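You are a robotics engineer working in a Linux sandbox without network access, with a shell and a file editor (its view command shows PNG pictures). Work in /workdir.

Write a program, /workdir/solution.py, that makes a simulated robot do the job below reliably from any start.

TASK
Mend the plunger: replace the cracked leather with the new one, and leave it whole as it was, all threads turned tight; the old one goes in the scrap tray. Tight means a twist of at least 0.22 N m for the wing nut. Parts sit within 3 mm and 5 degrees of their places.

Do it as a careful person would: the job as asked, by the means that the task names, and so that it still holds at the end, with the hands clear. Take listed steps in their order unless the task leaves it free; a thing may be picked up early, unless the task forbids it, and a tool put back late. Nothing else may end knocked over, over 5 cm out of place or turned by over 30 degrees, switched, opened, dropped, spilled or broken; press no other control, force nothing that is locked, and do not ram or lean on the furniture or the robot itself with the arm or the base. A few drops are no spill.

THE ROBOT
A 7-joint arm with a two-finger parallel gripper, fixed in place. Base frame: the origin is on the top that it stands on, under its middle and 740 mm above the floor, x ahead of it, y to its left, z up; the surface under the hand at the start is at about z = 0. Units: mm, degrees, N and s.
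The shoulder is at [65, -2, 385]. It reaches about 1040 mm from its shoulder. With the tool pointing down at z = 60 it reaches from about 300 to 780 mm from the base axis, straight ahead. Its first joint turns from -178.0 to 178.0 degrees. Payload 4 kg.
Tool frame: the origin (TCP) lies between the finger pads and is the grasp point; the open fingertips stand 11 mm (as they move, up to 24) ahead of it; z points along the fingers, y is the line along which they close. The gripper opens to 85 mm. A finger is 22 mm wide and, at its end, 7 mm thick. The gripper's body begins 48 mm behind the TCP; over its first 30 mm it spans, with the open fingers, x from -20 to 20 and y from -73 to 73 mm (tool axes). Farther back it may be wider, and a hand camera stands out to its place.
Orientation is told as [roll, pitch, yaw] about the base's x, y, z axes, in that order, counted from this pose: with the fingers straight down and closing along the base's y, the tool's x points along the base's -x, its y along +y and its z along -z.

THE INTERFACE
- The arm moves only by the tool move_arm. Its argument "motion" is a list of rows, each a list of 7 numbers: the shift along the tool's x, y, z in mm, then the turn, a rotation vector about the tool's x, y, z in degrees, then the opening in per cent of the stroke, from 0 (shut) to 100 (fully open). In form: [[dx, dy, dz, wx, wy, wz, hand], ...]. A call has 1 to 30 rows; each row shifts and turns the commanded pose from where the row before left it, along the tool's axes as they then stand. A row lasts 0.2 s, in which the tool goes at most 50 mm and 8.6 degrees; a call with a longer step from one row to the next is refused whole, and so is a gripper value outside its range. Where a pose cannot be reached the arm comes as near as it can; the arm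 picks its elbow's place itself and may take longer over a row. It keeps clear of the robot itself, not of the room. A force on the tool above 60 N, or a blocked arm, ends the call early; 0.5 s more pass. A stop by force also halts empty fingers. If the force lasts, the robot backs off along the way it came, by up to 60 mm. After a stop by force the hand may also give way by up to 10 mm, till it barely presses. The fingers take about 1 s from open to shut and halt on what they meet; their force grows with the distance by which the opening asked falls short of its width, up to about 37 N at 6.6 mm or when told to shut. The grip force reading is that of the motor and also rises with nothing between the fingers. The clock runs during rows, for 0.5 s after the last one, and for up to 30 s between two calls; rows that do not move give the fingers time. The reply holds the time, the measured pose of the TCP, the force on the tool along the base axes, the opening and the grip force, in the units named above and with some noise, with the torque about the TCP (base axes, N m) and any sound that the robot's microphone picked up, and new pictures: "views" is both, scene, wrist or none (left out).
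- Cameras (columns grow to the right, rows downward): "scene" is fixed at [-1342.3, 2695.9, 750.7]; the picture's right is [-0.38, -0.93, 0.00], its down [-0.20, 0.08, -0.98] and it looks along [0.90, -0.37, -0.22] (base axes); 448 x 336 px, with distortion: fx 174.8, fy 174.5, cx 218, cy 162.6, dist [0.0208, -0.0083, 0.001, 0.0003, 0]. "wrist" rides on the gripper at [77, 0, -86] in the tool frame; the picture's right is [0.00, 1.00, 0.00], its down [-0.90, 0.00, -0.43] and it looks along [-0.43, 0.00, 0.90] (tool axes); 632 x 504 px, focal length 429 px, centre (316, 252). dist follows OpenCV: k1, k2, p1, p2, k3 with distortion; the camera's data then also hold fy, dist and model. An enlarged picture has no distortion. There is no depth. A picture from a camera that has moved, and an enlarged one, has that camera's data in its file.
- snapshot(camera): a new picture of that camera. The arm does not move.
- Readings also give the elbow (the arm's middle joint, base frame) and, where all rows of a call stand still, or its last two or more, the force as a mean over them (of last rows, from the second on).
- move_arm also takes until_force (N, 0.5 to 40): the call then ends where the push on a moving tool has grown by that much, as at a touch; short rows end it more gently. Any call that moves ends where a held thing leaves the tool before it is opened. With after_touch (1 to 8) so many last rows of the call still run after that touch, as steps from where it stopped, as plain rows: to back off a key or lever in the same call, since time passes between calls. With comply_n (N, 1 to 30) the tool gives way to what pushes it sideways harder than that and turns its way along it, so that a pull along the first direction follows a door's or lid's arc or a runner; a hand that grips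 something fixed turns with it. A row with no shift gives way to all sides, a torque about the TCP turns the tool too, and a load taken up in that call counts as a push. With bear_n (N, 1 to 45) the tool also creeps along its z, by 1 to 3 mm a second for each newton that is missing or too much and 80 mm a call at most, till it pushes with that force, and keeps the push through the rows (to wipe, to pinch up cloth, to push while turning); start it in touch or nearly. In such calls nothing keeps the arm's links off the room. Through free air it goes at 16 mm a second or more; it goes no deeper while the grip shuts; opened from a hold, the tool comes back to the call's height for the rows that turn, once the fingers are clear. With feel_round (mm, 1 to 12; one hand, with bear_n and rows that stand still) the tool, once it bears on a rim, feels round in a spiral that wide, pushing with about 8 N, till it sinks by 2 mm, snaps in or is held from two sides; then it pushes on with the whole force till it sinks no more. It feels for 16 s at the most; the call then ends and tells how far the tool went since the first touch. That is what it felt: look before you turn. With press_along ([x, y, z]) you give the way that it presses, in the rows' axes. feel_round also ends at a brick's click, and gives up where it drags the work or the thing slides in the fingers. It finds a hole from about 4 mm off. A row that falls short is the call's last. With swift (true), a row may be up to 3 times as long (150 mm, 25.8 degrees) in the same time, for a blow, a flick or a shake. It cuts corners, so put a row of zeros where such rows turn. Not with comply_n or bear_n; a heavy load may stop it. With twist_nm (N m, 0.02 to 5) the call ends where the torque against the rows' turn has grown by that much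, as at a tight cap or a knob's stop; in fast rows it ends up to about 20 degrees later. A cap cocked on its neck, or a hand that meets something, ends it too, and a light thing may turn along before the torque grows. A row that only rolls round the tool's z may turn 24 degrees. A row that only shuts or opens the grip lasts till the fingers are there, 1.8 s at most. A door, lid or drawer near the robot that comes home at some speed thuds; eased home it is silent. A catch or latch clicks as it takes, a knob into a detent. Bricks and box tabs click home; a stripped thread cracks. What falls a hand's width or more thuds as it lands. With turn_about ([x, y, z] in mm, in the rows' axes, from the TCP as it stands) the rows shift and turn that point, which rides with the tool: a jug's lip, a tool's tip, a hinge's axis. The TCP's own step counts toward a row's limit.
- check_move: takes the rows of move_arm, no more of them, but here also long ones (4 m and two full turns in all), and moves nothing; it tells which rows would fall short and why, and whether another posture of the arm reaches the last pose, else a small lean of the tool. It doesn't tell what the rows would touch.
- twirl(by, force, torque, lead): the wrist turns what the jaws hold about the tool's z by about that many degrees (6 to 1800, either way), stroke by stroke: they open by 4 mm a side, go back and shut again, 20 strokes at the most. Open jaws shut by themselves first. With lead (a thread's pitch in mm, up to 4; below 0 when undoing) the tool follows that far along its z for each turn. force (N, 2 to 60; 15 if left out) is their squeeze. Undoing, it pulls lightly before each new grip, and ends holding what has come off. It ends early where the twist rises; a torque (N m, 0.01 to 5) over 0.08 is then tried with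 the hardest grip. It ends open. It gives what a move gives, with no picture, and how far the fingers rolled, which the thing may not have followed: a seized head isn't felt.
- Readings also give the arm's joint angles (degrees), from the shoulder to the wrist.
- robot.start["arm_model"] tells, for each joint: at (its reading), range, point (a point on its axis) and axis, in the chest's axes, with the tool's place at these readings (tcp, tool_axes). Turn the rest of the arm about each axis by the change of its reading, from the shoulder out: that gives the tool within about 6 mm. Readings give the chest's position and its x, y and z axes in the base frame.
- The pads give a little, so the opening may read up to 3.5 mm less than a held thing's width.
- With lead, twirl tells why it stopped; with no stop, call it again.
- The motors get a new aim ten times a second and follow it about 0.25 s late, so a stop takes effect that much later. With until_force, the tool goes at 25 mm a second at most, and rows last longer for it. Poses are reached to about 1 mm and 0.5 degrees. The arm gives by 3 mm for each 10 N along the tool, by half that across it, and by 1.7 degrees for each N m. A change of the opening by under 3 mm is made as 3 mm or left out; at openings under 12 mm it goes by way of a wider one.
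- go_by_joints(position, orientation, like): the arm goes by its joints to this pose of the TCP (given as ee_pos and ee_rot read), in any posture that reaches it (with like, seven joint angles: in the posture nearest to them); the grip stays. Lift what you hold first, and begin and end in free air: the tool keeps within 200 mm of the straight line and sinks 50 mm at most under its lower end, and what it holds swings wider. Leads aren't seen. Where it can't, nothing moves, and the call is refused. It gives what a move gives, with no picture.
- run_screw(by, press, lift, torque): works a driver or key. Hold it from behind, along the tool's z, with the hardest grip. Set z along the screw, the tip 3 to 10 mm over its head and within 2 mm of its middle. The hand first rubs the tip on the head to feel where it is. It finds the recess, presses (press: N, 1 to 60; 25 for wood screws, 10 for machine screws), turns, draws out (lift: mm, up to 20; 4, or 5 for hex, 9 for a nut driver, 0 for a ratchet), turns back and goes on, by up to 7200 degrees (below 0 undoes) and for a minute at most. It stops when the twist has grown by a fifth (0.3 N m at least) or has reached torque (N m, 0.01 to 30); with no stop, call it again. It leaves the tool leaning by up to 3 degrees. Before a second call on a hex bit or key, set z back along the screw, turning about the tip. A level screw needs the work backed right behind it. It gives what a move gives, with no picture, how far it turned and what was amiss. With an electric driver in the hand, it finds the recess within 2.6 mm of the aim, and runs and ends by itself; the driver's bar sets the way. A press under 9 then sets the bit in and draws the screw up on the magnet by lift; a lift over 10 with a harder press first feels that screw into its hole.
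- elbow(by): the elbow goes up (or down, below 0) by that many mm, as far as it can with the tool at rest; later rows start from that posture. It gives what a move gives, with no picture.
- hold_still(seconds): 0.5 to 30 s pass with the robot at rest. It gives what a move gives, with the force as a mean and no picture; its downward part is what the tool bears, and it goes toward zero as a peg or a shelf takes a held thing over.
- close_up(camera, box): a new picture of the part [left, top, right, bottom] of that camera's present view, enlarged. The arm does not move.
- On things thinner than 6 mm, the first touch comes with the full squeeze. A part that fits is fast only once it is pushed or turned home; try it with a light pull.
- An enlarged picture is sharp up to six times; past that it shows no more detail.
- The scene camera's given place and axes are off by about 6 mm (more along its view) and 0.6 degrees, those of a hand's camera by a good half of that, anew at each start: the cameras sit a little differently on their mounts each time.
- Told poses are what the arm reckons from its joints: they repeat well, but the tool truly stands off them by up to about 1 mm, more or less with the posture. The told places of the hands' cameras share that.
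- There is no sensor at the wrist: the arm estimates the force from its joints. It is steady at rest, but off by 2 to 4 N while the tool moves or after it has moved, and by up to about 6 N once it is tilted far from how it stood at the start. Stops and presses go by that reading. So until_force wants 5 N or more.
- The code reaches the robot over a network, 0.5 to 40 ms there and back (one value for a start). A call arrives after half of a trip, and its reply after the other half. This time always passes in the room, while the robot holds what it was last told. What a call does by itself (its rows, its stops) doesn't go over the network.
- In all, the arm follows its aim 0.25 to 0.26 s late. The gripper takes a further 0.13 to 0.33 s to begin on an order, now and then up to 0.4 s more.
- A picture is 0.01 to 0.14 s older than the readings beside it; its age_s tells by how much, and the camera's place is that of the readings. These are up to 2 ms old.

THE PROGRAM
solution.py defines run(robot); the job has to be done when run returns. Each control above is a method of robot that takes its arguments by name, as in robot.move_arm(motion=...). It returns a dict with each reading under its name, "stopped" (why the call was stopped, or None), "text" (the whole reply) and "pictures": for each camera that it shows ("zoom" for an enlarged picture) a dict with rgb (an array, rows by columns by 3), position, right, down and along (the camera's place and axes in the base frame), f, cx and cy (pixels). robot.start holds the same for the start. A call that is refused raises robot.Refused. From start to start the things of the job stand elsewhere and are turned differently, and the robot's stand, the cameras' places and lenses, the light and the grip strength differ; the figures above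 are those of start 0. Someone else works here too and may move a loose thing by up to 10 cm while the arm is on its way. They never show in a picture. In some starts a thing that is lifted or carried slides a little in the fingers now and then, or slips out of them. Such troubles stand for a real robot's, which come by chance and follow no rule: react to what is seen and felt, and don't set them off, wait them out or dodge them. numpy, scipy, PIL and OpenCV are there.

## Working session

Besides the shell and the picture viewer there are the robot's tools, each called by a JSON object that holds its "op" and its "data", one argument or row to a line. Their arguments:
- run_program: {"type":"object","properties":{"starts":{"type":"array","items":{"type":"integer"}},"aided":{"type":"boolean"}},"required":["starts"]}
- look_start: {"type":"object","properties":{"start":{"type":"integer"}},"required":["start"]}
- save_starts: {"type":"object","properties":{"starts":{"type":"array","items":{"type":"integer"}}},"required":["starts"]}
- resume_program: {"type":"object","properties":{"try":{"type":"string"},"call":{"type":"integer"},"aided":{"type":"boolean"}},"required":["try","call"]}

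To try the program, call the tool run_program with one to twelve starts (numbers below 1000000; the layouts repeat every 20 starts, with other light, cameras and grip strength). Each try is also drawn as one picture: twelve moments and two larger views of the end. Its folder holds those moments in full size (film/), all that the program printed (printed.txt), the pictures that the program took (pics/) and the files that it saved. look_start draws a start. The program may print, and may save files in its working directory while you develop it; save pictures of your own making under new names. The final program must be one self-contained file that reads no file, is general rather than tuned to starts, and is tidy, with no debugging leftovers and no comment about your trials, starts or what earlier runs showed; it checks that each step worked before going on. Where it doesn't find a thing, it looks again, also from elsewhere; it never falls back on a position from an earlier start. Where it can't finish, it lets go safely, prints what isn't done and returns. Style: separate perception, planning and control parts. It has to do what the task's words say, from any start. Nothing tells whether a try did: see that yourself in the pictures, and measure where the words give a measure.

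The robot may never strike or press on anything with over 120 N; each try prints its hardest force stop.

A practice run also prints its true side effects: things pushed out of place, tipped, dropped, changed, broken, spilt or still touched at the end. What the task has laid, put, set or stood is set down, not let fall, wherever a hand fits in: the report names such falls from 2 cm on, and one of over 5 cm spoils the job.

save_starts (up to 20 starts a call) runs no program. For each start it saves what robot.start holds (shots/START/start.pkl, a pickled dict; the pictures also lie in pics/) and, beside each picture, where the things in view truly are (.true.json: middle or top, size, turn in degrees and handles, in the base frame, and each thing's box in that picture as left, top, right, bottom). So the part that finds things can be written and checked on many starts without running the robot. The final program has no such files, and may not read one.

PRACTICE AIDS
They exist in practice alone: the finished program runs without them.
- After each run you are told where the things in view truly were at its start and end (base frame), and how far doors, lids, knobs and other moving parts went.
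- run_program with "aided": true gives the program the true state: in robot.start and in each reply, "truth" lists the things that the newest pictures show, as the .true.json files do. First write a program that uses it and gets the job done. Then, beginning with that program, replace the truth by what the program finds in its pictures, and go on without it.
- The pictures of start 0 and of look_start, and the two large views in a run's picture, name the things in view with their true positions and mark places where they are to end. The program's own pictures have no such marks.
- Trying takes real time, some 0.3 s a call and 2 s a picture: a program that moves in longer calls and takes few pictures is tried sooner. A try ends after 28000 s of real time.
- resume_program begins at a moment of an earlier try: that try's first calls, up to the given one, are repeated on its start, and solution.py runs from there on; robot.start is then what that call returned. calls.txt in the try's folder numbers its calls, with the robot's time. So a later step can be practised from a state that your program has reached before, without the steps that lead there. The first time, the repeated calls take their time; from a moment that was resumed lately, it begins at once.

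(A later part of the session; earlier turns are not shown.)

View /workdir/dev/m.png

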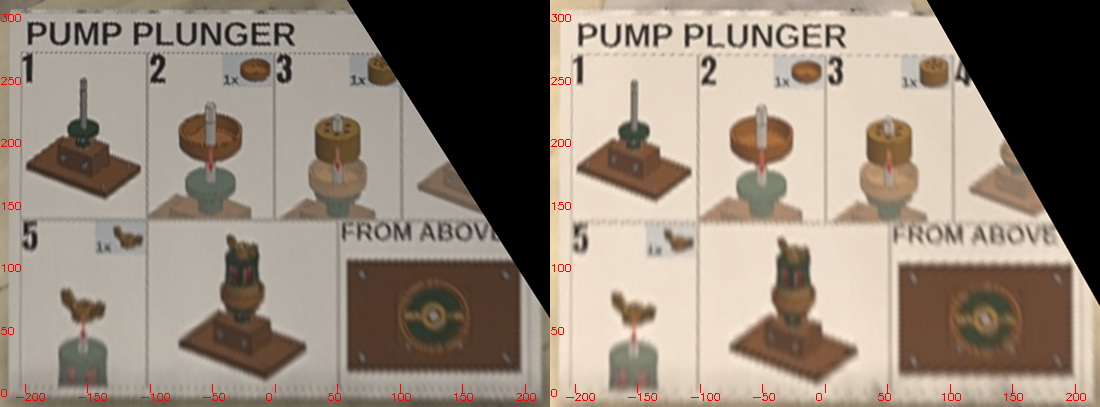

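```bash
cd /workdir && cmp solution.py dev/old/final_046.py && echo identical && wc -l solution.py && python -c "import ast;ast.parse(open('solution.py').read());print('parses')" && grep -nE "open\(|pickle|truth|imwrite|np\.load|np\.save|\.json|TODO|debug|start [0-9]" solution.py; ls; ls tries 2>/dev/null | tail -20
```

```text
identical
1829 solution.py
parses
__pycache__
dev
pics
runs
shots
solution.py
start0
```

```bash
cd /workdir && sed -n 1,420p solution.py
```

```text
"""Mend the pump plunger: swap its cracked cup leather for the new one.

The wing nut, the valve cage and the brass ring come off the stud and are parked on
the bench, the cracked leather goes into the scrap tray, and the stack is built up
again on the new leather and screwed tight.

Units are mm, degrees, N and N m. A pose is a 4 x 4 matrix in the robot's base frame.
"""
import collections
import contextlib
import itertools

import cv2
import numpy as np
from scipy.optimize import least_squares, minimize
from scipy.spatial import cKDTree
from scipy.spatial.transform import Rotation


class Trouble(Exception):
    """A step cannot be finished."""


class NoWay(Trouble):
    """None of the poses that would serve can be reached."""


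class Cramped(Trouble):
    """A move was stopped because the arm came too near the robot's own body."""


# ======================================================================== geometry

UP = np.array([0., 0., 1.])
TOOL_DOWN = np.diag([-1., 1., -1., 1.])
CAMERA_IN_TOOL = np.array([77., 0., -86.])


def pose_of(position=(0, 0, 0), rpy=(0, 0, 0)):
    pose = np.eye(4)
    pose[:3, :3] = Rotation.from_euler('xyz', rpy, degrees=True).as_matrix()
    pose[:3, 3] = position
    return pose


def tool_pose(position, yaw, lean=0., roll=0.):
    """Fingers down, turned by yaw; a positive lean lifts the camera's side."""
    return pose_of(position, (roll, lean, yaw)) @ TOOL_DOWN


def tool_angles(pose):
    """Roll, lean and yaw of a tool pose."""
    return Rotation.from_matrix((pose @ TOOL_DOWN)[:3, :3]).as_euler('xyz', degrees=True)


def twist_pose(twist):
    """Pose of a shift and a rotation vector."""
    pose = np.eye(4)
    pose[:3, :3] = Rotation.from_rotvec(twist[3:], degrees=True).as_matrix()
    pose[:3, 3] = twist[:3]
    return pose


def twist_of(pose):
    return np.r_[pose[:3, 3], Rotation.from_matrix(pose[:3, :3]).as_rotvec(degrees=True)]


def level_poses(xy, yaws):
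    """A stack of upright poses on the bench."""
    poses = np.tile(np.eye(4), (len(xy), 1, 1))
    cos, sin = np.cos(np.radians(yaws)), np.sin(np.radians(yaws))
    poses[:, 0, 0], poses[:, 0, 1], poses[:, 1, 0], poses[:, 1, 1] = cos, -sin, sin, cos
    poses[:, :2, 3] = xy
    return poses


def inverse(pose):
    return np.linalg.inv(pose)


def placed(pose, points):
    """The points carried by one pose, or by each of a stack of poses."""
    return points @ np.swapaxes(pose[..., :3, :3], -1, -2) + pose[..., None, :3, 3]


def shifted(pose, shift):
    return pose_of(shift) @ pose


def raised(pose, height):
    return shifted(pose, height * UP)


def wrapped(angle, period=360.):
    return (angle + period / 2) % period - period / 2


def bearing(vector):
    return np.degrees(np.arctan2(vector[1], vector[0]))


def heading(angle):
    return np.array([np.cos(np.radians(angle)), np.sin(np.radians(angle)), 0.])


def tilt_of(pose):
    return np.degrees(np.arccos(np.clip(pose[..., 2, 2], -1, 1)))


def unit(vectors):
    return vectors / (np.linalg.norm(vectors, axis=-1, keepdims=True) + 1e-12)


def angle_about(axes, first, second):
    """Row by row, the angle from the first vector to the second about the axis."""
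    return np.degrees(np.arctan2((axes * np.cross(first, second)).sum(1), (first * second).sum(1)))


def excess(value, limit):
    return np.maximum(value - limit, 0)


def circle(radius, z, count=24, centre=(0, 0)):
    angle = (np.arange(count) + .5) * 2 * np.pi / count
    return np.c_[centre[0] + radius * np.cos(angle), centre[1] + radius * np.sin(angle),
                 np.full(count, float(z))]


def polygon(corners, spacing):
    """Points along the sides of a closed polygon."""
    corners = np.asarray(corners, float)
    return np.vstack([np.linspace(a, b, int(np.ceil(np.linalg.norm(b - a) / spacing)), False)
                      for a, b in zip(corners, np.roll(corners, -1, 0))])


def rectangle(half_x, half_y, z, spacing):
    return polygon([(half_x, half_y, z), (-half_x, half_y, z),
                    (-half_x, -half_y, z), (half_x, -half_y, z)], spacing)


def lattice(*axes):
    return np.array(list(itertools.product(*axes)), float)


# ====================================================================== perception

# Tests on a pixel's red and blue (log ratios to green) and its log brightness, all three
# counted from the bench's own, which takes out the light and the camera's colour cast.
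COLOURS = {
    'bench': lambda r, b, v: (np.hypot(r - .005, b + .015) < .05) & (v > -1),
    'warm': lambda r, b, v: b < .1,
    'cool': lambda r, b, v: b > .1,
    'paper': lambda r, b, v: (np.hypot(r + .04, b - .135) < .04) & (v > -.6),
    'steel': lambda r, b, v: (np.hypot(r + .08, b - .21) < .05) & (v > -1.1),
    'bright': lambda r, b, v: (b > .04) & (v > -1.1),
    'green': lambda r, b, v: (r < -.15) & (b < .15) & (v < -.3),
    'red': lambda r, b, v: r > .5,
    'brass': lambda r, b, v: (b < -.18) & (r > .02) & (r < -.5 * b + .02) & (r < .33),
    'tan': lambda r, b, v: (b < -.24) & (r > .2) & (r > -.5 * b + .02),
    'brown': lambda r, b, v: (r > .18) & (r < .42) & (b > -.4) & (b < -.03),
    'black': lambda r, b, v: (np.hypot(r, b - .15) < .15) & (v < -.9),
}


def log_colour(rgb):
    logs = np.log(cv2.GaussianBlur(rgb.astype(np.float32), (0, 0), 1) + 4)
    return np.dstack([logs[..., 0] - logs[..., 1], logs[..., 2] - logs[..., 1], logs.mean(2)])


def bench_colour(pictures):
    """The yellowest of the colours that fill much of the pictures."""
    pixels = np.vstack([log_colour(p['rgb'])[:300:3, ::3].reshape(-1, 3) for p in pictures])
    seeds = pixels[::37]
    share = cKDTree(pixels[:, :2]).query_ball_point(seeds[:, :2], .03, return_length=True)
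    common = seeds[share > .3 * share.max()]
    colour = common[np.argmin(common[:, 1])]
    for _ in range(5):
        colour = np.median(pixels[np.linalg.norm(pixels[:, :2] - colour[:2], axis=1) < .04], 0)
    return colour


def finger_reach(gap):
    """How far the fingertips stand ahead of the TCP at this opening."""
    return np.interp(gap, [0, 21, 45, 58, 85], [24, 23.5, 21.3, 19, 11])


class View:
    """A wrist picture, with the camera's pose and the picture's colour classes."""

    def __init__(self, picture, tool, gap, bench, mount=None):
        self.tool = tool
        self.told = np.eye(4)
        axes = np.array([picture['right'], picture['down'], picture['along']]).T
        self.told[:3, :3] = Rotation.from_matrix(axes).as_matrix()
        self.told[:3, 3] = picture['position']
        self.camera = self.told if mount is None else self.told @ mount
        self.focal = picture['f']
        self.centre = np.array([picture['cx'], picture['cy']]) - .5
        self.image = cv2.GaussianBlur(picture['rgb'].astype(np.float32), (0, 0), .7)
        self.bench = bench
        self.free = np.ones(self.image.shape[:2], bool)
        self._rgb, self._masks = picture['rgb'], {}
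        self._leave_out_fingers(gap, slack=4 if mount is None else .5)

    @property
    def eye(self):
        return self.camera[:3, 3]

    def _leave_out_fingers(self, gap, slack):
        inner, tip = gap / 2 - slack, finger_reach(gap) + slack
        pad = lattice((-11 - slack, 11 + slack), (inner, gap / 2 + 8 + slack), (tip, tip - 40))
        back = lattice((-13, 13), (inner + 3, gap / 2 + 22 + slack), (tip - 24, -50))
        link = lattice((-20, 20), (inner + 8, 95), (tip - 46, -55))
        for side, block in itertools.product((1, -1), (pad, back, link)):
            self.leave_out(placed(self.tool, block * (1, side, 1)))

    def leave_out(self, points):
        """Count the part of the picture that these points span as unseen."""
        corners = self.project(points).clip(-2e4, 2e4).round().astype(np.int32)
        covered = np.zeros(self.free.shape, np.uint8)
        cv2.fillConvexPoly(covered, cv2.convexHull(corners), 1)
        self.free, self._masks = self.free & (covered == 0), {}

    def mask(self, colours):
        """Where the picture has one of these colours (names parted by blanks)."""
        if colours not in self._masks:
            channels = np.moveaxis(log_colour(self._rgb) - self.bench, 2, 0)
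            tests = [COLOURS[name](*channels) for name in colours.split()]
            self._masks[colours] = np.any(tests, 0) & self.free
        return self._masks[colours]

    def project(self, points, camera=None):
        camera = self.camera if camera is None else camera
        local = (points - camera[:3, 3]) @ camera[:3, :3]
        return self.centre + self.focal * local[..., :2] / np.maximum(local[..., 2:], 1)

    def unproject(self, pixels, z):
        """Where the rays through the pixels come down to the height z."""
        rays = np.c_[(pixels - self.centre) / self.focal, np.ones(len(pixels))]
        rays = rays @ self.camera[:3, :3].T
        return self.eye + rays * (z - self.eye[2]) / np.minimum(rays[:, 2:], -.05)

    def lookup(self, mask, points):
        """The mask's value at each point's pixel; false outside the picture."""
        column, row = np.moveaxis(self.project(points).round().astype(int), -1, 0)
        height, width = mask.shape
        inside = (column >= 0) & (column < width) & (row >= 0) & (row < height)
        return inside & mask[row.clip(0, height - 1), column.clip(0, width - 1)]

    def shows_bare(self, points):
        """For each point, whether nothing but bench is seen round it."""
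        mask = cv2.erode(self.mask('bench').astype(np.uint8), np.ones((5, 5))) > 0
        return self.lookup(mask, points)


def rim(radius, z, face, side=0, centre=(0, 0), count=None):
    """Edge samples of a circle: point, tangent and the normals of the two faces that meet.

    face is +1 or -1 as the flat face looks up or down, side is 1 on an outer wall."""
    points = circle(radius, z, count or int(12 + 2 * radius), centre)
    radial = (points - (*centre, z)) / radius
    flat = np.tile(face * UP, (len(points), 1))
    return np.stack([points, np.cross(UP, radial), flat, radial if side else flat], 1)


class Shape:
    """A thing's looks, in its own frame.

    probes: (colours, points) that show these colours; the first probe's first point is
    the anchor from which a search starts. rims: its edges. walls: (radius, bottom, top)
    of round walls, whose outlines are edges too. bends: rims so blunt that they show only
    in outline. period: its turn symmetry, 0 if round. grain: the step of a search."""

    def __init__(self, probes, rims=(), walls=(), bends=(), period=0, grain=6):
        self.probes, self.walls, self.period, self.grain = probes, walls, period, grain
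        self.rims = np.concatenate([np.zeros((0, 4, 3)), *rims, *bends])
        self.blunt = np.arange(len(self.rims)) >= sum(map(len, rims))

    def edges(self, pose, eye):
        """Points and tangents of the edges that face the eye, in the thing's frame."""
        eye = placed(inverse(pose), eye[None])[0]
        faces = np.einsum('nkd,nd->nk', self.rims[:, 2:], eye - self.rims[:, 0]) > 0
        facing = faces.any(1) & ~(self.blunt & faces.all(1))
        points, tangents = [self.rims[facing, 0]], [self.rims[facing, 1]]
        for radius, bottom, top in self.walls:
            if np.hypot(*eye[:2]) > 1.3 * radius:
                spread = np.degrees(np.arccos(radius / np.hypot(*eye[:2])))
                heights = np.arange(bottom + 1.5, top - 1, 2.5)[:, None] * UP
                for side in (1, -1):
                    points.append(radius * heading(bearing(eye) + side * spread) + heights)
                    tangents.append(np.tile(UP, (len(heights), 1)))
        return np.vstack(points), np.vstack(tangents)


def likeness(views, shape, poses):
    """For each pose, how well the probes meet their colours: 0 to 1."""
    score = np.ones(len(poses))
    for colours, points in shape.probes:
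        world = placed(poses, points)
        hits = sum(view.lookup(view.mask(colours), world).mean(1) for view in views)
        seen = sum(view.lookup(view.free, world).mean(1) for view in views)
        score *= (hits + .02) / (np.maximum(seen, .7) + .02)
    return score ** (1 / len(shape.probes))


def align(views, shape, pose, reach, turn=0.):
    """The likest pose near this one, shifted along the bench and turned about the vertical."""
    while True:
        steps = np.linspace(-1, 1, 7)
        trials = lattice(steps * reach, steps * reach, steps * turn if turn else (0,))
        poses = level_poses(trials[:, :2] + pose[:2, 3], trials[:, 2])
        scores = likeness(views, shape, poses @ shifted(pose, -pose[:3, 3] * (1, 1, 0)))
        best = trials[scores > scores.max() - .01].mean(0)
        pose = pose_of((*(best[:2] + pose[:2, 3]), 0), (0, 0, best[2])) @ shifted(
            pose, -pose[:3, 3] * (1, 1, 0))
        if reach < shape.grain / 2:
            return pose, likeness(views, shape, pose[None])[0]
        reach, turn = reach / 2, turn / 2


def search(views, shape, allowed=None):
    """The likest pose of a thing that stands anywhere on the bench, and its score."""
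    colours, (anchor, *_) = shape.probes[0]
    spots = np.vstack([view.unproject(np.argwhere(view.mask(colours))[::3, ::-1], anchor[2])
                       for view in views])[:, :2]
    spots = np.unique((spots / shape.grain).round(), axis=0) * shape.grain
    spots = spots[np.hypot(*spots.T) < 1200]
    if allowed is not None and len(spots):
        spots = spots[allowed(spots)]
    if not len(spots):
        return None, 0.
    step = 10 if shape.period else 0
    yaws = np.arange(0, shape.period, step) if step else (0,)
    trials = [level_poses(spots, yaw) @ pose_of(-anchor * (1, 1, 0)) for yaw in yaws]
    scores = np.concatenate([likeness(views, shape, poses) for poses in trials])
    trials = np.concatenate(trials)[np.argsort(-scores)[:4]]
    return best_of(align(views, shape, pose, shape.grain, step) for pose in trials)


def best_of(findings):
    return max(findings, key=lambda finding: finding[1], default=(None, 0.))


def edge_offsets(view, points, tangents, reach):
    """For each model point: how its pixel moves across the edge as the point moves, how
    many pixels away the picture's edge lies, and how clear that edge is."""
    pixels = view.project(points)
    along = view.project(points + .1 * tangents) - pixels
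    normals = along[:, ::-1] * (1, -1) / (np.linalg.norm(along, axis=1)[:, None] + 1e-9)
    slopes = np.stack([((view.project(points + .01 * axis) - pixels) * normals).sum(1) / .01
                       for axis in np.eye(3)], 1)
    span = max(reach * np.median(np.linalg.norm(slopes, axis=1)), 1.5)
    steps = np.arange(-np.ceil(2 * span) - 2, np.ceil(2 * span) + 3) / 2
    grid = (pixels[:, None] + steps[:, None] * normals[:, None]).astype(np.float32)
    profile = cv2.remap(view.image, grid[..., 0], grid[..., 1], cv2.INTER_CUBIC,
                        borderMode=cv2.BORDER_REPLICATE)
    contrast = np.linalg.norm(profile[:, 2:] - profile[:, :-2], axis=2)
    before, middle, after = contrast[:, :-2], contrast[:, 1:-1], contrast[:, 2:]
    peaks = np.sqrt(middle) * ((middle >= before) & (middle > after))
    peaks = peaks * np.exp(-.5 * (steps[2:-2] / span) ** 2)
    pick = (np.arange(len(points)), peaks.argmax(1))
    bend = np.minimum(before[pick] + after[pick] - 2 * middle[pick], -1e-6)
    offsets = steps[2:-2][pick[1]] + np.clip((before[pick] - after[pick]) / bend / 4, -.25, .25)
    clearness = np.clip((middle[pick] - 2.5) / 6, 0, 1) * (peaks[pick] > 0)
    return slopes, offsets, clearness


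def fit_edges(views, shape, pose, play, axes=np.eye(3), reach=2.5):
    """Fit a pose to the pictures' edges. play is the spread allowed for the three shifts
    and three turns along axes. Returns the pose and the share of the edges that were met."""
    start, twist, play = pose, np.zeros(6), np.maximum(play, 1e-3)
    about = np.eye(4)
    about[:3, :3], about[:3, 3] = axes, placed(pose, shape.rims[:, 0]).mean(0)
    for reach in np.geomspace(reach, .5, 5):
        rows, offsets, clearness = [], [], []
        for view in views:
            points, tangents = shape.edges(pose, view.eye)
            points, tangents = placed(pose, points), tangents @ pose[:3, :3].T
            seen = view.lookup(view.free, points)
            if seen.sum() > 5:
                slopes, away, clear = edge_offsets(view, points[seen], tangents[seen], reach)
                turns = np.radians(np.cross(points[seen] - about[:3, 3], slopes))
                rows.append(np.c_[slopes @ axes, turns @ axes])
                offsets.append(away)
                clearness.append(clear)
        if not rows:
            return start, 0.
        rows, offsets, clearness = np.vstack(rows), np.hstack(offsets), np.hstack(clearness)
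        step = np.zeros(6)
        for scale in np.geomspace(max(2 * np.median(abs(offsets)), .5), .5, 6):
            weights = clearness / (1 + ((offsets - rows @ step) / scale) ** 2) ** 2
            step = np.linalg.solve(rows.T * weights @ rows + np.diag(play ** -2.),
                                   rows.T * weights @ offsets - twist / play ** 2)
        twist = twist + step
        pose = about @ twist_pose(twist) @ inverse(about) @ start
    return pose, np.mean(clearness * (abs(offsets - rows @ step) < .8))


# ---------------------------------------------------------------- what things look like

STUD_TIP = 157.
LEAFLET_FOOT = lattice((-210, 210), (-96.5, 96.5), (0,))
LEAFLET_FACE = np.array([(-210, -96.5, 0), (210, -96.5, 0), (210, 54.5, 265), (-210, 54.5, 265)])
TRAY_HALF, TRAY_HEIGHT, TRAY_FLOOR = (65., 50.), 25., 4.
PLATE_HALF, PLATE_TOP = (70., 45.), 10.
SCREWS = lattice((-58.1, 58.1), (-33.1, 33.1), (10.7,))
WINGS = np.array([(13, 0, 8), (13, 0, 16), (17, 0, 22), (20.5, 0, 12), (21.5, 0, 20.5)])
WINGS = np.vstack([WINGS, WINGS * (-1, 1, 1)])

TRAY = Shape(
    [('steel', np.vstack([(45, 0, TRAY_FLOOR), rectangle(45, 30, TRAY_FLOOR, 25)])),
     ('cool', rectangle(59, 44, TRAY_HEIGHT, 15)), ('warm', rectangle(69, 54, TRAY_HEIGHT, 15))],
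    period=360, grain=8)
PLUNGER = Shape(
    [('green', circle(17, 143, 10)[[2, 1, 3, 6, 7, 8]]), ('brass', circle(8, STUD_TIP, 8)),
     ('brown', rectangle(65, 40, PLATE_TOP, 25)), ('bench', rectangle(80, 55, 5, 30))],
    period=360)
SCREW = Shape([('bright', circle(2, 0, 8)), ('brown', circle(6.5, 0, 12))],
              [rim(3.6, 0, 1)], grain=2)
HEAD = Shape(
```

{"op": "run_program", "data": {
  "starts": [220,224,225,227,229,233,235,238,241,242,251,254],
  "aided": false
}}

```text
start 220: the program ran to its end; ended at 785 s after 546 calls; force stops 0; side effects: none; picture: runs/047_start220/film.png
truly, at the start (base frame, mm): new leather middle [731.0, 336.0, 10.0], turned -98.0 degrees; brass ring middle [550.0, 380.0, 93.0], turned 180.0 degrees; valve cage middle [550.0, 380.0, 125.0], turned 180.0 degrees; wing nut middle [550.0, 380.0, 155.0], turned 180.0 degrees; cracked leather middle [550.0, 380.0, 85.0], turned 180.0 degrees; scrap tin top [310.0, 380.0, 4.0], turned 180.0 degrees; scrap tray middle [310.0, 380.0, 13.0], turned 180.0 degrees
truly, at the end (base frame, mm): new leather middle [550.0, 380.0, 84.0], turned -89.0 degrees; brass ring middle [550.0, 380.0, 93.0], turned -144.0 degrees; valve cage middle [551.0, 380.0, 125.0], turned 180.0 degrees; wing nut middle [550.0, 380.0, 155.0], turned 170.0 degrees; cracked leather middle [311.0, 379.0, 14.0], turned 121.0 degrees; scrap tin top [310.0, 380.0, 4.0], turned 180.0 degrees; leaflet middle [653.0, 103.0, 133.0], turned 170.0 degrees; scrap tray middle [310.0, 380.0, 13.0], turned 180.0 degrees; press block middle [750.0, 580.0, 11.0], turned 168.0 degrees
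Trouble with the brass ring: the fingers did not close on it.
Trouble with the wing nut: it slipped out of the fingers.
The plunger is mended.

start 224: the program ran to its end; ended at 594 s after 408 calls; force stops 0; side effects: none; picture: runs/047_start224/film.png
truly, at the start (base frame, mm): new leather middle [682.0, 323.0, 10.0], turned 72.0 degrees; brass ring middle [500.0, 280.0, 93.0], turned 180.0 degrees; valve cage middle [500.0, 280.0, 125.0], turned -180.0 degrees; wing nut middle [500.0, 280.0, 155.0], turned -180.0 degrees; cracked leather middle [500.0, 280.0, 85.0], turned 180.0 degrees; scrap tin top [260.0, 280.0, 4.0], turned 180.0 degrees; scrap tray middle [260.0, 280.0, 13.0], turned 180.0 degrees
truly, at the end (base frame, mm): new leather middle [500.0, 280.0, 84.0], turned -29.0 degrees; brass ring middle [500.0, 280.0, 93.0], turned -179.0 degrees; valve cage middle [500.0, 279.0, 125.0], turned -180.0 degrees; wing nut middle [500.0, 280.0, 155.0], turned -163.0 degrees; cracked leather middle [261.0, 279.0, 14.0], turned 139.0 degrees; scrap tin top [260.0, 280.0, 4.0], turned 180.0 degrees; leaflet middle [672.0, 80.0, 133.0], turned -172.0 degrees; scrap tray middle [260.0, 280.0, 13.0], turned 180.0 degrees; press block middle [700.0, 480.0, 11.0], turned 168.0 degrees
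The plunger is mended.

start 225: the program ran to its end; ended at 571 s after 400 calls; force stops 0; side effects: none; picture: runs/047_start225/film.png
truly, at the start (base frame, mm): new leather middle [545.0, 424.0, 10.0], turned 94.0 degrees; valve cage middle [450.0, 330.0, 125.0], turned 180.0 degrees; scrap tin top [210.0, 330.0, 4.0], turned 180.0 degrees; leaflet middle [583.0, 14.0, 133.0], turned -162.0 degrees
truly, at the end (base frame, mm): new leather middle [450.0, 330.0, 84.0], turned -13.0 degrees; brass ring middle [450.0, 330.0, 93.0], turned 179.0 degrees; valve cage middle [450.0, 330.0, 125.0], turned -180.0 degrees; wing nut middle [450.0, 330.0, 155.0], turned -159.0 degrees; cracked leather middle [210.0, 332.0, 14.0], turned 142.0 degrees; scrap tin top [210.0, 330.0, 4.0], turned 180.0 degrees; scrap tray middle [210.0, 330.0, 13.0], turned 180.0 degrees; leaflet middle [583.0, 14.0, 133.0], turned -162.0 degrees; press block middle [650.0, 530.0, 11.0], turned 168.0 degrees
The plunger is mended.

start 227: the program ran to its end; ended at 647 s after 434 calls; force stops 0; side effects: none; picture: runs/047_start227/film.png
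truly, at the start (base frame, mm): new leather middle [631.0, 351.0, 10.0], turned 125.0 degrees; brass ring middle [450.0, 380.0, 93.0], turned 180.0 degrees; valve cage middle [450.0, 380.0, 125.0], turned 180.0 degrees; wing nut middle [450.0, 380.0, 155.0], turned 180.0 degrees; cracked leather middle [450.0, 380.0, 85.0], turned 180.0 degrees; scrap tin top [210.0, 380.0, 4.0], turned 180.0 degrees; leaflet middle [661.0, 171.0, 133.0], turned 174.0 degrees
truly, at the end (base frame, mm): new leather middle [450.0, 379.0, 84.0], turned 142.0 degrees; brass ring middle [450.0, 379.0, 93.0], turned 175.0 degrees; valve cage middle [450.0, 380.0, 125.0], turned -180.0 degrees; wing nut middle [450.0, 380.0, 155.0], turned -160.0 degrees; cracked leather middle [210.0, 379.0, 14.0], turned 126.0 degrees; scrap tin top [210.0, 380.0, 4.0], turned 180.0 degrees; leaflet middle [661.0, 171.0, 133.0], turned 174.0 degrees; scrap tray middle [210.0, 380.0, 13.0], turned 180.0 degrees; press block middle [650.0, 580.0, 11.0], turned 168.0 degrees
Trouble with the new leather: the fingers did not close on it.
The plunger is mended.

start 229: the program ran to its end; ended at 598 s after 429 calls; force stops 0; side effects: none; picture: runs/047_start229/film.png
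truly, at the start (base frame, mm): new leather middle [513.0, 434.0, 10.0], turned -55.0 degrees; brass ring middle [450.0, 280.0, 93.0], turned 180.0 degrees; valve cage middle [450.0, 280.0, 125.0], turned 180.0 degrees; wing nut middle [450.0, 280.0, 155.0], turned 180.0 degrees; cracked leather middle [450.0, 280.0, 85.0], turned 180.0 degrees; scrap tin top [210.0, 280.0, 4.0], turned 180.0 degrees
truly, at the end (base frame, mm): new leather middle [450.0, 280.0, 84.0], turned -94.0 degrees; brass ring middle [451.0, 280.0, 93.0], turned 180.0 degrees; valve cage middle [450.0, 279.0, 125.0], turned 169.0 degrees; wing nut middle [450.0, 280.0, 155.0], turned -171.0 degrees; cracked leather middle [208.0, 280.0, 14.0], turned 156.0 degrees; scrap tin top [210.0, 280.0, 4.0], turned 180.0 degrees; leaflet middle [480.0, 19.0, 133.0], turned 162.0 degrees; scrap tray middle [210.0, 280.0, 13.0], turned 180.0 degrees; press block middle [650.0, 480.0, 11.0], turned 168.0 degrees
Trouble with the valve cage: it is not where it was.
The plunger is mended.

start 233: the program ran to its end; ended at 588 s after 411 calls; force stops 0; side effects: none; picture: runs/047_start233/film.png
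truly, at the start (base frame, mm): new leather middle [700.0, 280.0, 10.0], turned -5.0 degrees; brass ring middle [500.0, 280.0, 93.0], turned 180.0 degrees; valve cage middle [500.0, 280.0, 125.0], turned 180.0 degrees; wing nut middle [500.0, 280.0, 155.0], turned 180.0 degrees; cracked leather middle [500.0, 280.0, 85.0], turned 180.0 degrees; scrap tin top [260.0, 280.0, 4.0], turned 180.0 degrees; scrap tray middle [260.0, 280.0, 13.0], turned 180.0 degrees
truly, at the end (base frame, mm): new leather middle [500.0, 280.0, 84.0], turned -14.0 degrees; brass ring middle [501.0, 280.0, 93.0], turned -178.0 degrees; valve cage middle [501.0, 280.0, 125.0], turned 180.0 degrees; wing nut middle [500.0, 280.0, 155.0], turned -170.0 degrees; cracked leather middle [259.0, 282.0, 14.0], turned 138.0 degrees; scrap tin top [260.0, 280.0, 4.0], turned 180.0 degrees; scrap tray middle [260.0, 280.0, 13.0], turned 180.0 degrees; leaflet middle [450.0, -38.0, 133.0], turned 161.0 degrees; press block middle [700.0, 480.0, 11.0], turned 168.0 degrees
The plunger is mended.

start 235: the program ran to its end; ended at 647 s after 429 calls; force stops 0; side effects: none; picture: runs/047_start235/film.png
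truly, at the start (base frame, mm): new leather middle [570.0, 479.0, 10.0], turned 107.0 degrees; scrap tin top [310.0, 380.0, 4.0], turned 180.0 degrees; leaflet middle [659.0, 139.0, 133.0], turned -175.0 degrees
truly, at the end (base frame, mm): new leather middle [550.0, 380.0, 84.0], turned -134.0 degrees; brass ring middle [551.0, 379.0, 93.0], turned 180.0 degrees; valve cage middle [550.0, 379.0, 125.0], turned -180.0 degrees; wing nut middle [550.0, 380.0, 155.0], turned -170.0 degrees; cracked leather middle [311.0, 380.0, 14.0], turned 31.0 degrees; scrap tin top [310.0, 380.0, 4.0], turned 180.0 degrees; leaflet middle [659.0, 139.0, 133.0], turned -175.0 degrees; scrap tray middle [310.0, 380.0, 13.0], turned 180.0 degrees; press block middle [750.0, 580.0, 11.0], turned 168.0 degrees
The plunger is mended.

start 238: the program ran to its end; ended at 866 s after 616 calls; force stops 0; side effects: none; picture: runs/047_start238/film.png
truly, at the start (base frame, mm): new leather middle [805.0, 360.0, 10.0], turned 9.0 degrees; brass ring middle [500.0, 380.0, 93.0], turned 180.0 degrees; valve cage middle [500.0, 380.0, 125.0], turned -180.0 degrees; wing nut middle [500.0, 380.0, 155.0], turned -180.0 degrees; cracked leather middle [500.0, 380.0, 85.0], turned 180.0 degrees; scrap tin top [260.0, 380.0, 4.0], turned 180.0 degrees; leaflet middle [649.0, 119.0, 133.0], turned -162.0 degrees
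truly, at the end (base frame, mm): new leather middle [500.0, 380.0, 84.0], turned 37.0 degrees; brass ring middle [500.0, 380.0, 93.0], turned -179.0 degrees; valve cage middle [500.0, 381.0, 125.0], turned -179.0 degrees; wing nut middle [500.0, 380.0, 155.0], turned -163.0 degrees; cracked leather middle [261.0, 379.0, 14.0], turned 33.0 degrees; scrap tin top [260.0, 380.0, 4.0], turned 180.0 degrees; leaflet middle [649.0, 119.0, 133.0], turned -162.0 degrees; scrap tray middle [260.0, 380.0, 13.0], turned 180.0 degrees; press block middle [700.0, 580.0, 11.0], turned 168.0 degrees
Trouble with the wing nut: it slipped out of the fingers.
Trouble with the brass ring: the fingers did not close on it.
Trouble with the wing nut: it slipped out of the fingers.
Trouble with the wing nut: the fingers did not close on it.
The plunger is mended.

start 241: the program ran to its end; ended at 623 s after 413 calls; force stops 0; side effects: none; picture: runs/047_start241/film.png
truly, at the start (base frame, mm): new leather middle [509.0, 269.0, 10.0], turned 101.0 degrees; brass ring middle [339.0, 368.0, 93.0], turned 45.0 degrees; valve cage middle [339.0, 368.0, 125.0], turned 45.0 degrees; wing nut middle [339.0, 368.0, 155.0], turned 45.0 degrees; cracked leather middle [339.0, 368.0, 85.0], turned 45.0 degrees; scrap tin top [509.0, 537.0, 4.0], turned 45.0 degrees; press block middle [339.0, 85.0, 11.0], turned 33.0 degrees; leaflet middle [31.0, 479.0, 133.0], turned 65.0 degrees; scrap tray middle [509.0, 537.0, 13.0], turned 45.0 degrees
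truly, at the end (base frame, mm): new leather middle [340.0, 368.0, 84.0], turned 120.0 degrees; brass ring middle [340.0, 368.0, 93.0], turned 44.0 degrees; valve cage middle [339.0, 368.0, 125.0], turned 42.0 degrees; wing nut middle [339.0, 368.0, 155.0], turned 25.0 degrees; cracked leather middle [510.0, 537.0, 14.0], turned 180.0 degrees; scrap tin top [509.0, 537.0, 4.0], turned 45.0 degrees; scrap tray middle [509.0, 537.0, 13.0], turned 45.0 degrees; leaflet middle [31.0, 479.0, 133.0], turned 65.0 degrees; press block middle [339.0, 85.0, 11.0], turned 33.0 degrees
The plunger is mended.

start 242: the program ran to its end; ended at 624 s after 444 calls; force stops 0; side effects: none; picture: runs/047_start242/film.png
truly, at the start (base frame, mm): new leather middle [735.0, -37.0, 10.0], turned -93.0 degrees; brass ring middle [552.0, -14.0, 93.0], turned 135.0 degrees; valve cage middle [552.0, -14.0, 125.0], turned 135.0 degrees; wing nut middle [552.0, -14.0, 155.0], turned 135.0 degrees; cracked leather middle [552.0, -14.0, 85.0], turned 135.0 degrees; scrap tin top [382.0, 156.0, 4.0], turned 135.0 degrees; scrap tray middle [382.0, 156.0, 13.0], turned 135.0 degrees
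truly, at the end (base frame, mm): new leather middle [552.0, -15.0, 84.0], turned -122.0 degrees; brass ring middle [552.0, -14.0, 93.0], turned 134.0 degrees; valve cage middle [551.0, -14.0, 125.0], turned 133.0 degrees; wing nut middle [552.0, -14.0, 155.0], turned 157.0 degrees; cracked leather middle [381.0, 156.0, 14.0], turned 114.0 degrees; scrap tin top [382.0, 156.0, 4.0], turned 135.0 degrees; scrap tray middle [382.0, 156.0, 13.0], turned 135.0 degrees; leaflet middle [459.0, -329.0, 133.0], turned 140.0 degrees; press block middle [834.0, -14.0, 11.0], turned 123.0 degrees
The plunger is mended.

start 251: the program ran to its end; ended at 600 s after 414 calls; force stops 0; side effects: none; picture: runs/047_start251/film.png
truly, at the start (base frame, mm): new leather middle [501.0, 29.0, 10.0], turned -113.0 degrees; brass ring middle [622.0, 155.0, 93.0], turned 45.0 degrees; valve cage middle [622.0, 155.0, 125.0], turned 45.0 degrees; wing nut middle [622.0, 155.0, 155.0], turned 45.0 degrees; cracked leather middle [622.0, 155.0, 85.0], turned 45.0 degrees; scrap tin top [792.0, 325.0, 4.0], turned 45.0 degrees; leaflet middle [449.0, 311.0, 133.0], turned 38.0 degrees; press block middle [622.0, -127.0, 11.0], turned 33.0 degrees
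truly, at the end (base frame, mm): new leather middle [622.0, 155.0, 84.0], turned 33.0 degrees; brass ring middle [623.0, 156.0, 93.0], turned 45.0 degrees; valve cage middle [622.0, 155.0, 125.0], turned 45.0 degrees; wing nut middle [622.0, 155.0, 155.0], turned 1.0 degrees; cracked leather middle [793.0, 326.0, 14.0], turned 69.0 degrees; scrap tin top [792.0, 325.0, 4.0], turned 45.0 degrees; leaflet middle [449.0, 311.0, 133.0], turned 38.0 degrees; scrap tray middle [792.0, 325.0, 13.0], turned 45.0 degrees
The plunger is mended.

start 254: the program ran to its end; ended at 675 s after 473 calls; force stops 0; side effects: none; picture: runs/047_start254/film.png
truly, at the start (base frame, mm): brass ring middle [481.0, 57.0, 93.0], turned 135.0 degrees; valve cage middle [481.0, 57.0, 125.0], turned 135.0 degrees; cracked leather middle [481.0, 57.0, 85.0], turned 135.0 degrees; scrap tray middle [311.0, 226.0, 13.0], turned 135.0 degrees
truly, at the end (base frame, mm): new leather middle [481.0, 57.0, 84.0], turned 151.0 degrees; brass ring middle [481.0, 57.0, 93.0], turned 141.0 degrees; valve cage middle [481.0, 57.0, 125.0], turned 112.0 degrees; wing nut middle [481.0, 57.0, 155.0], turned 161.0 degrees; cracked leather middle [312.0, 226.0, 14.0], turned 104.0 degrees; scrap tin top [311.0, 226.0, 4.0], turned 135.0 degrees; scrap tray middle [311.0, 226.0, 13.0], turned 135.0 degrees; leaflet middle [429.0, -271.0, 133.0], turned 151.0 degrees
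Trouble with the new leather: it slipped out of the fingers.
Trouble with the valve cage: it slipped out of the fingers.
The plunger is mended.
```

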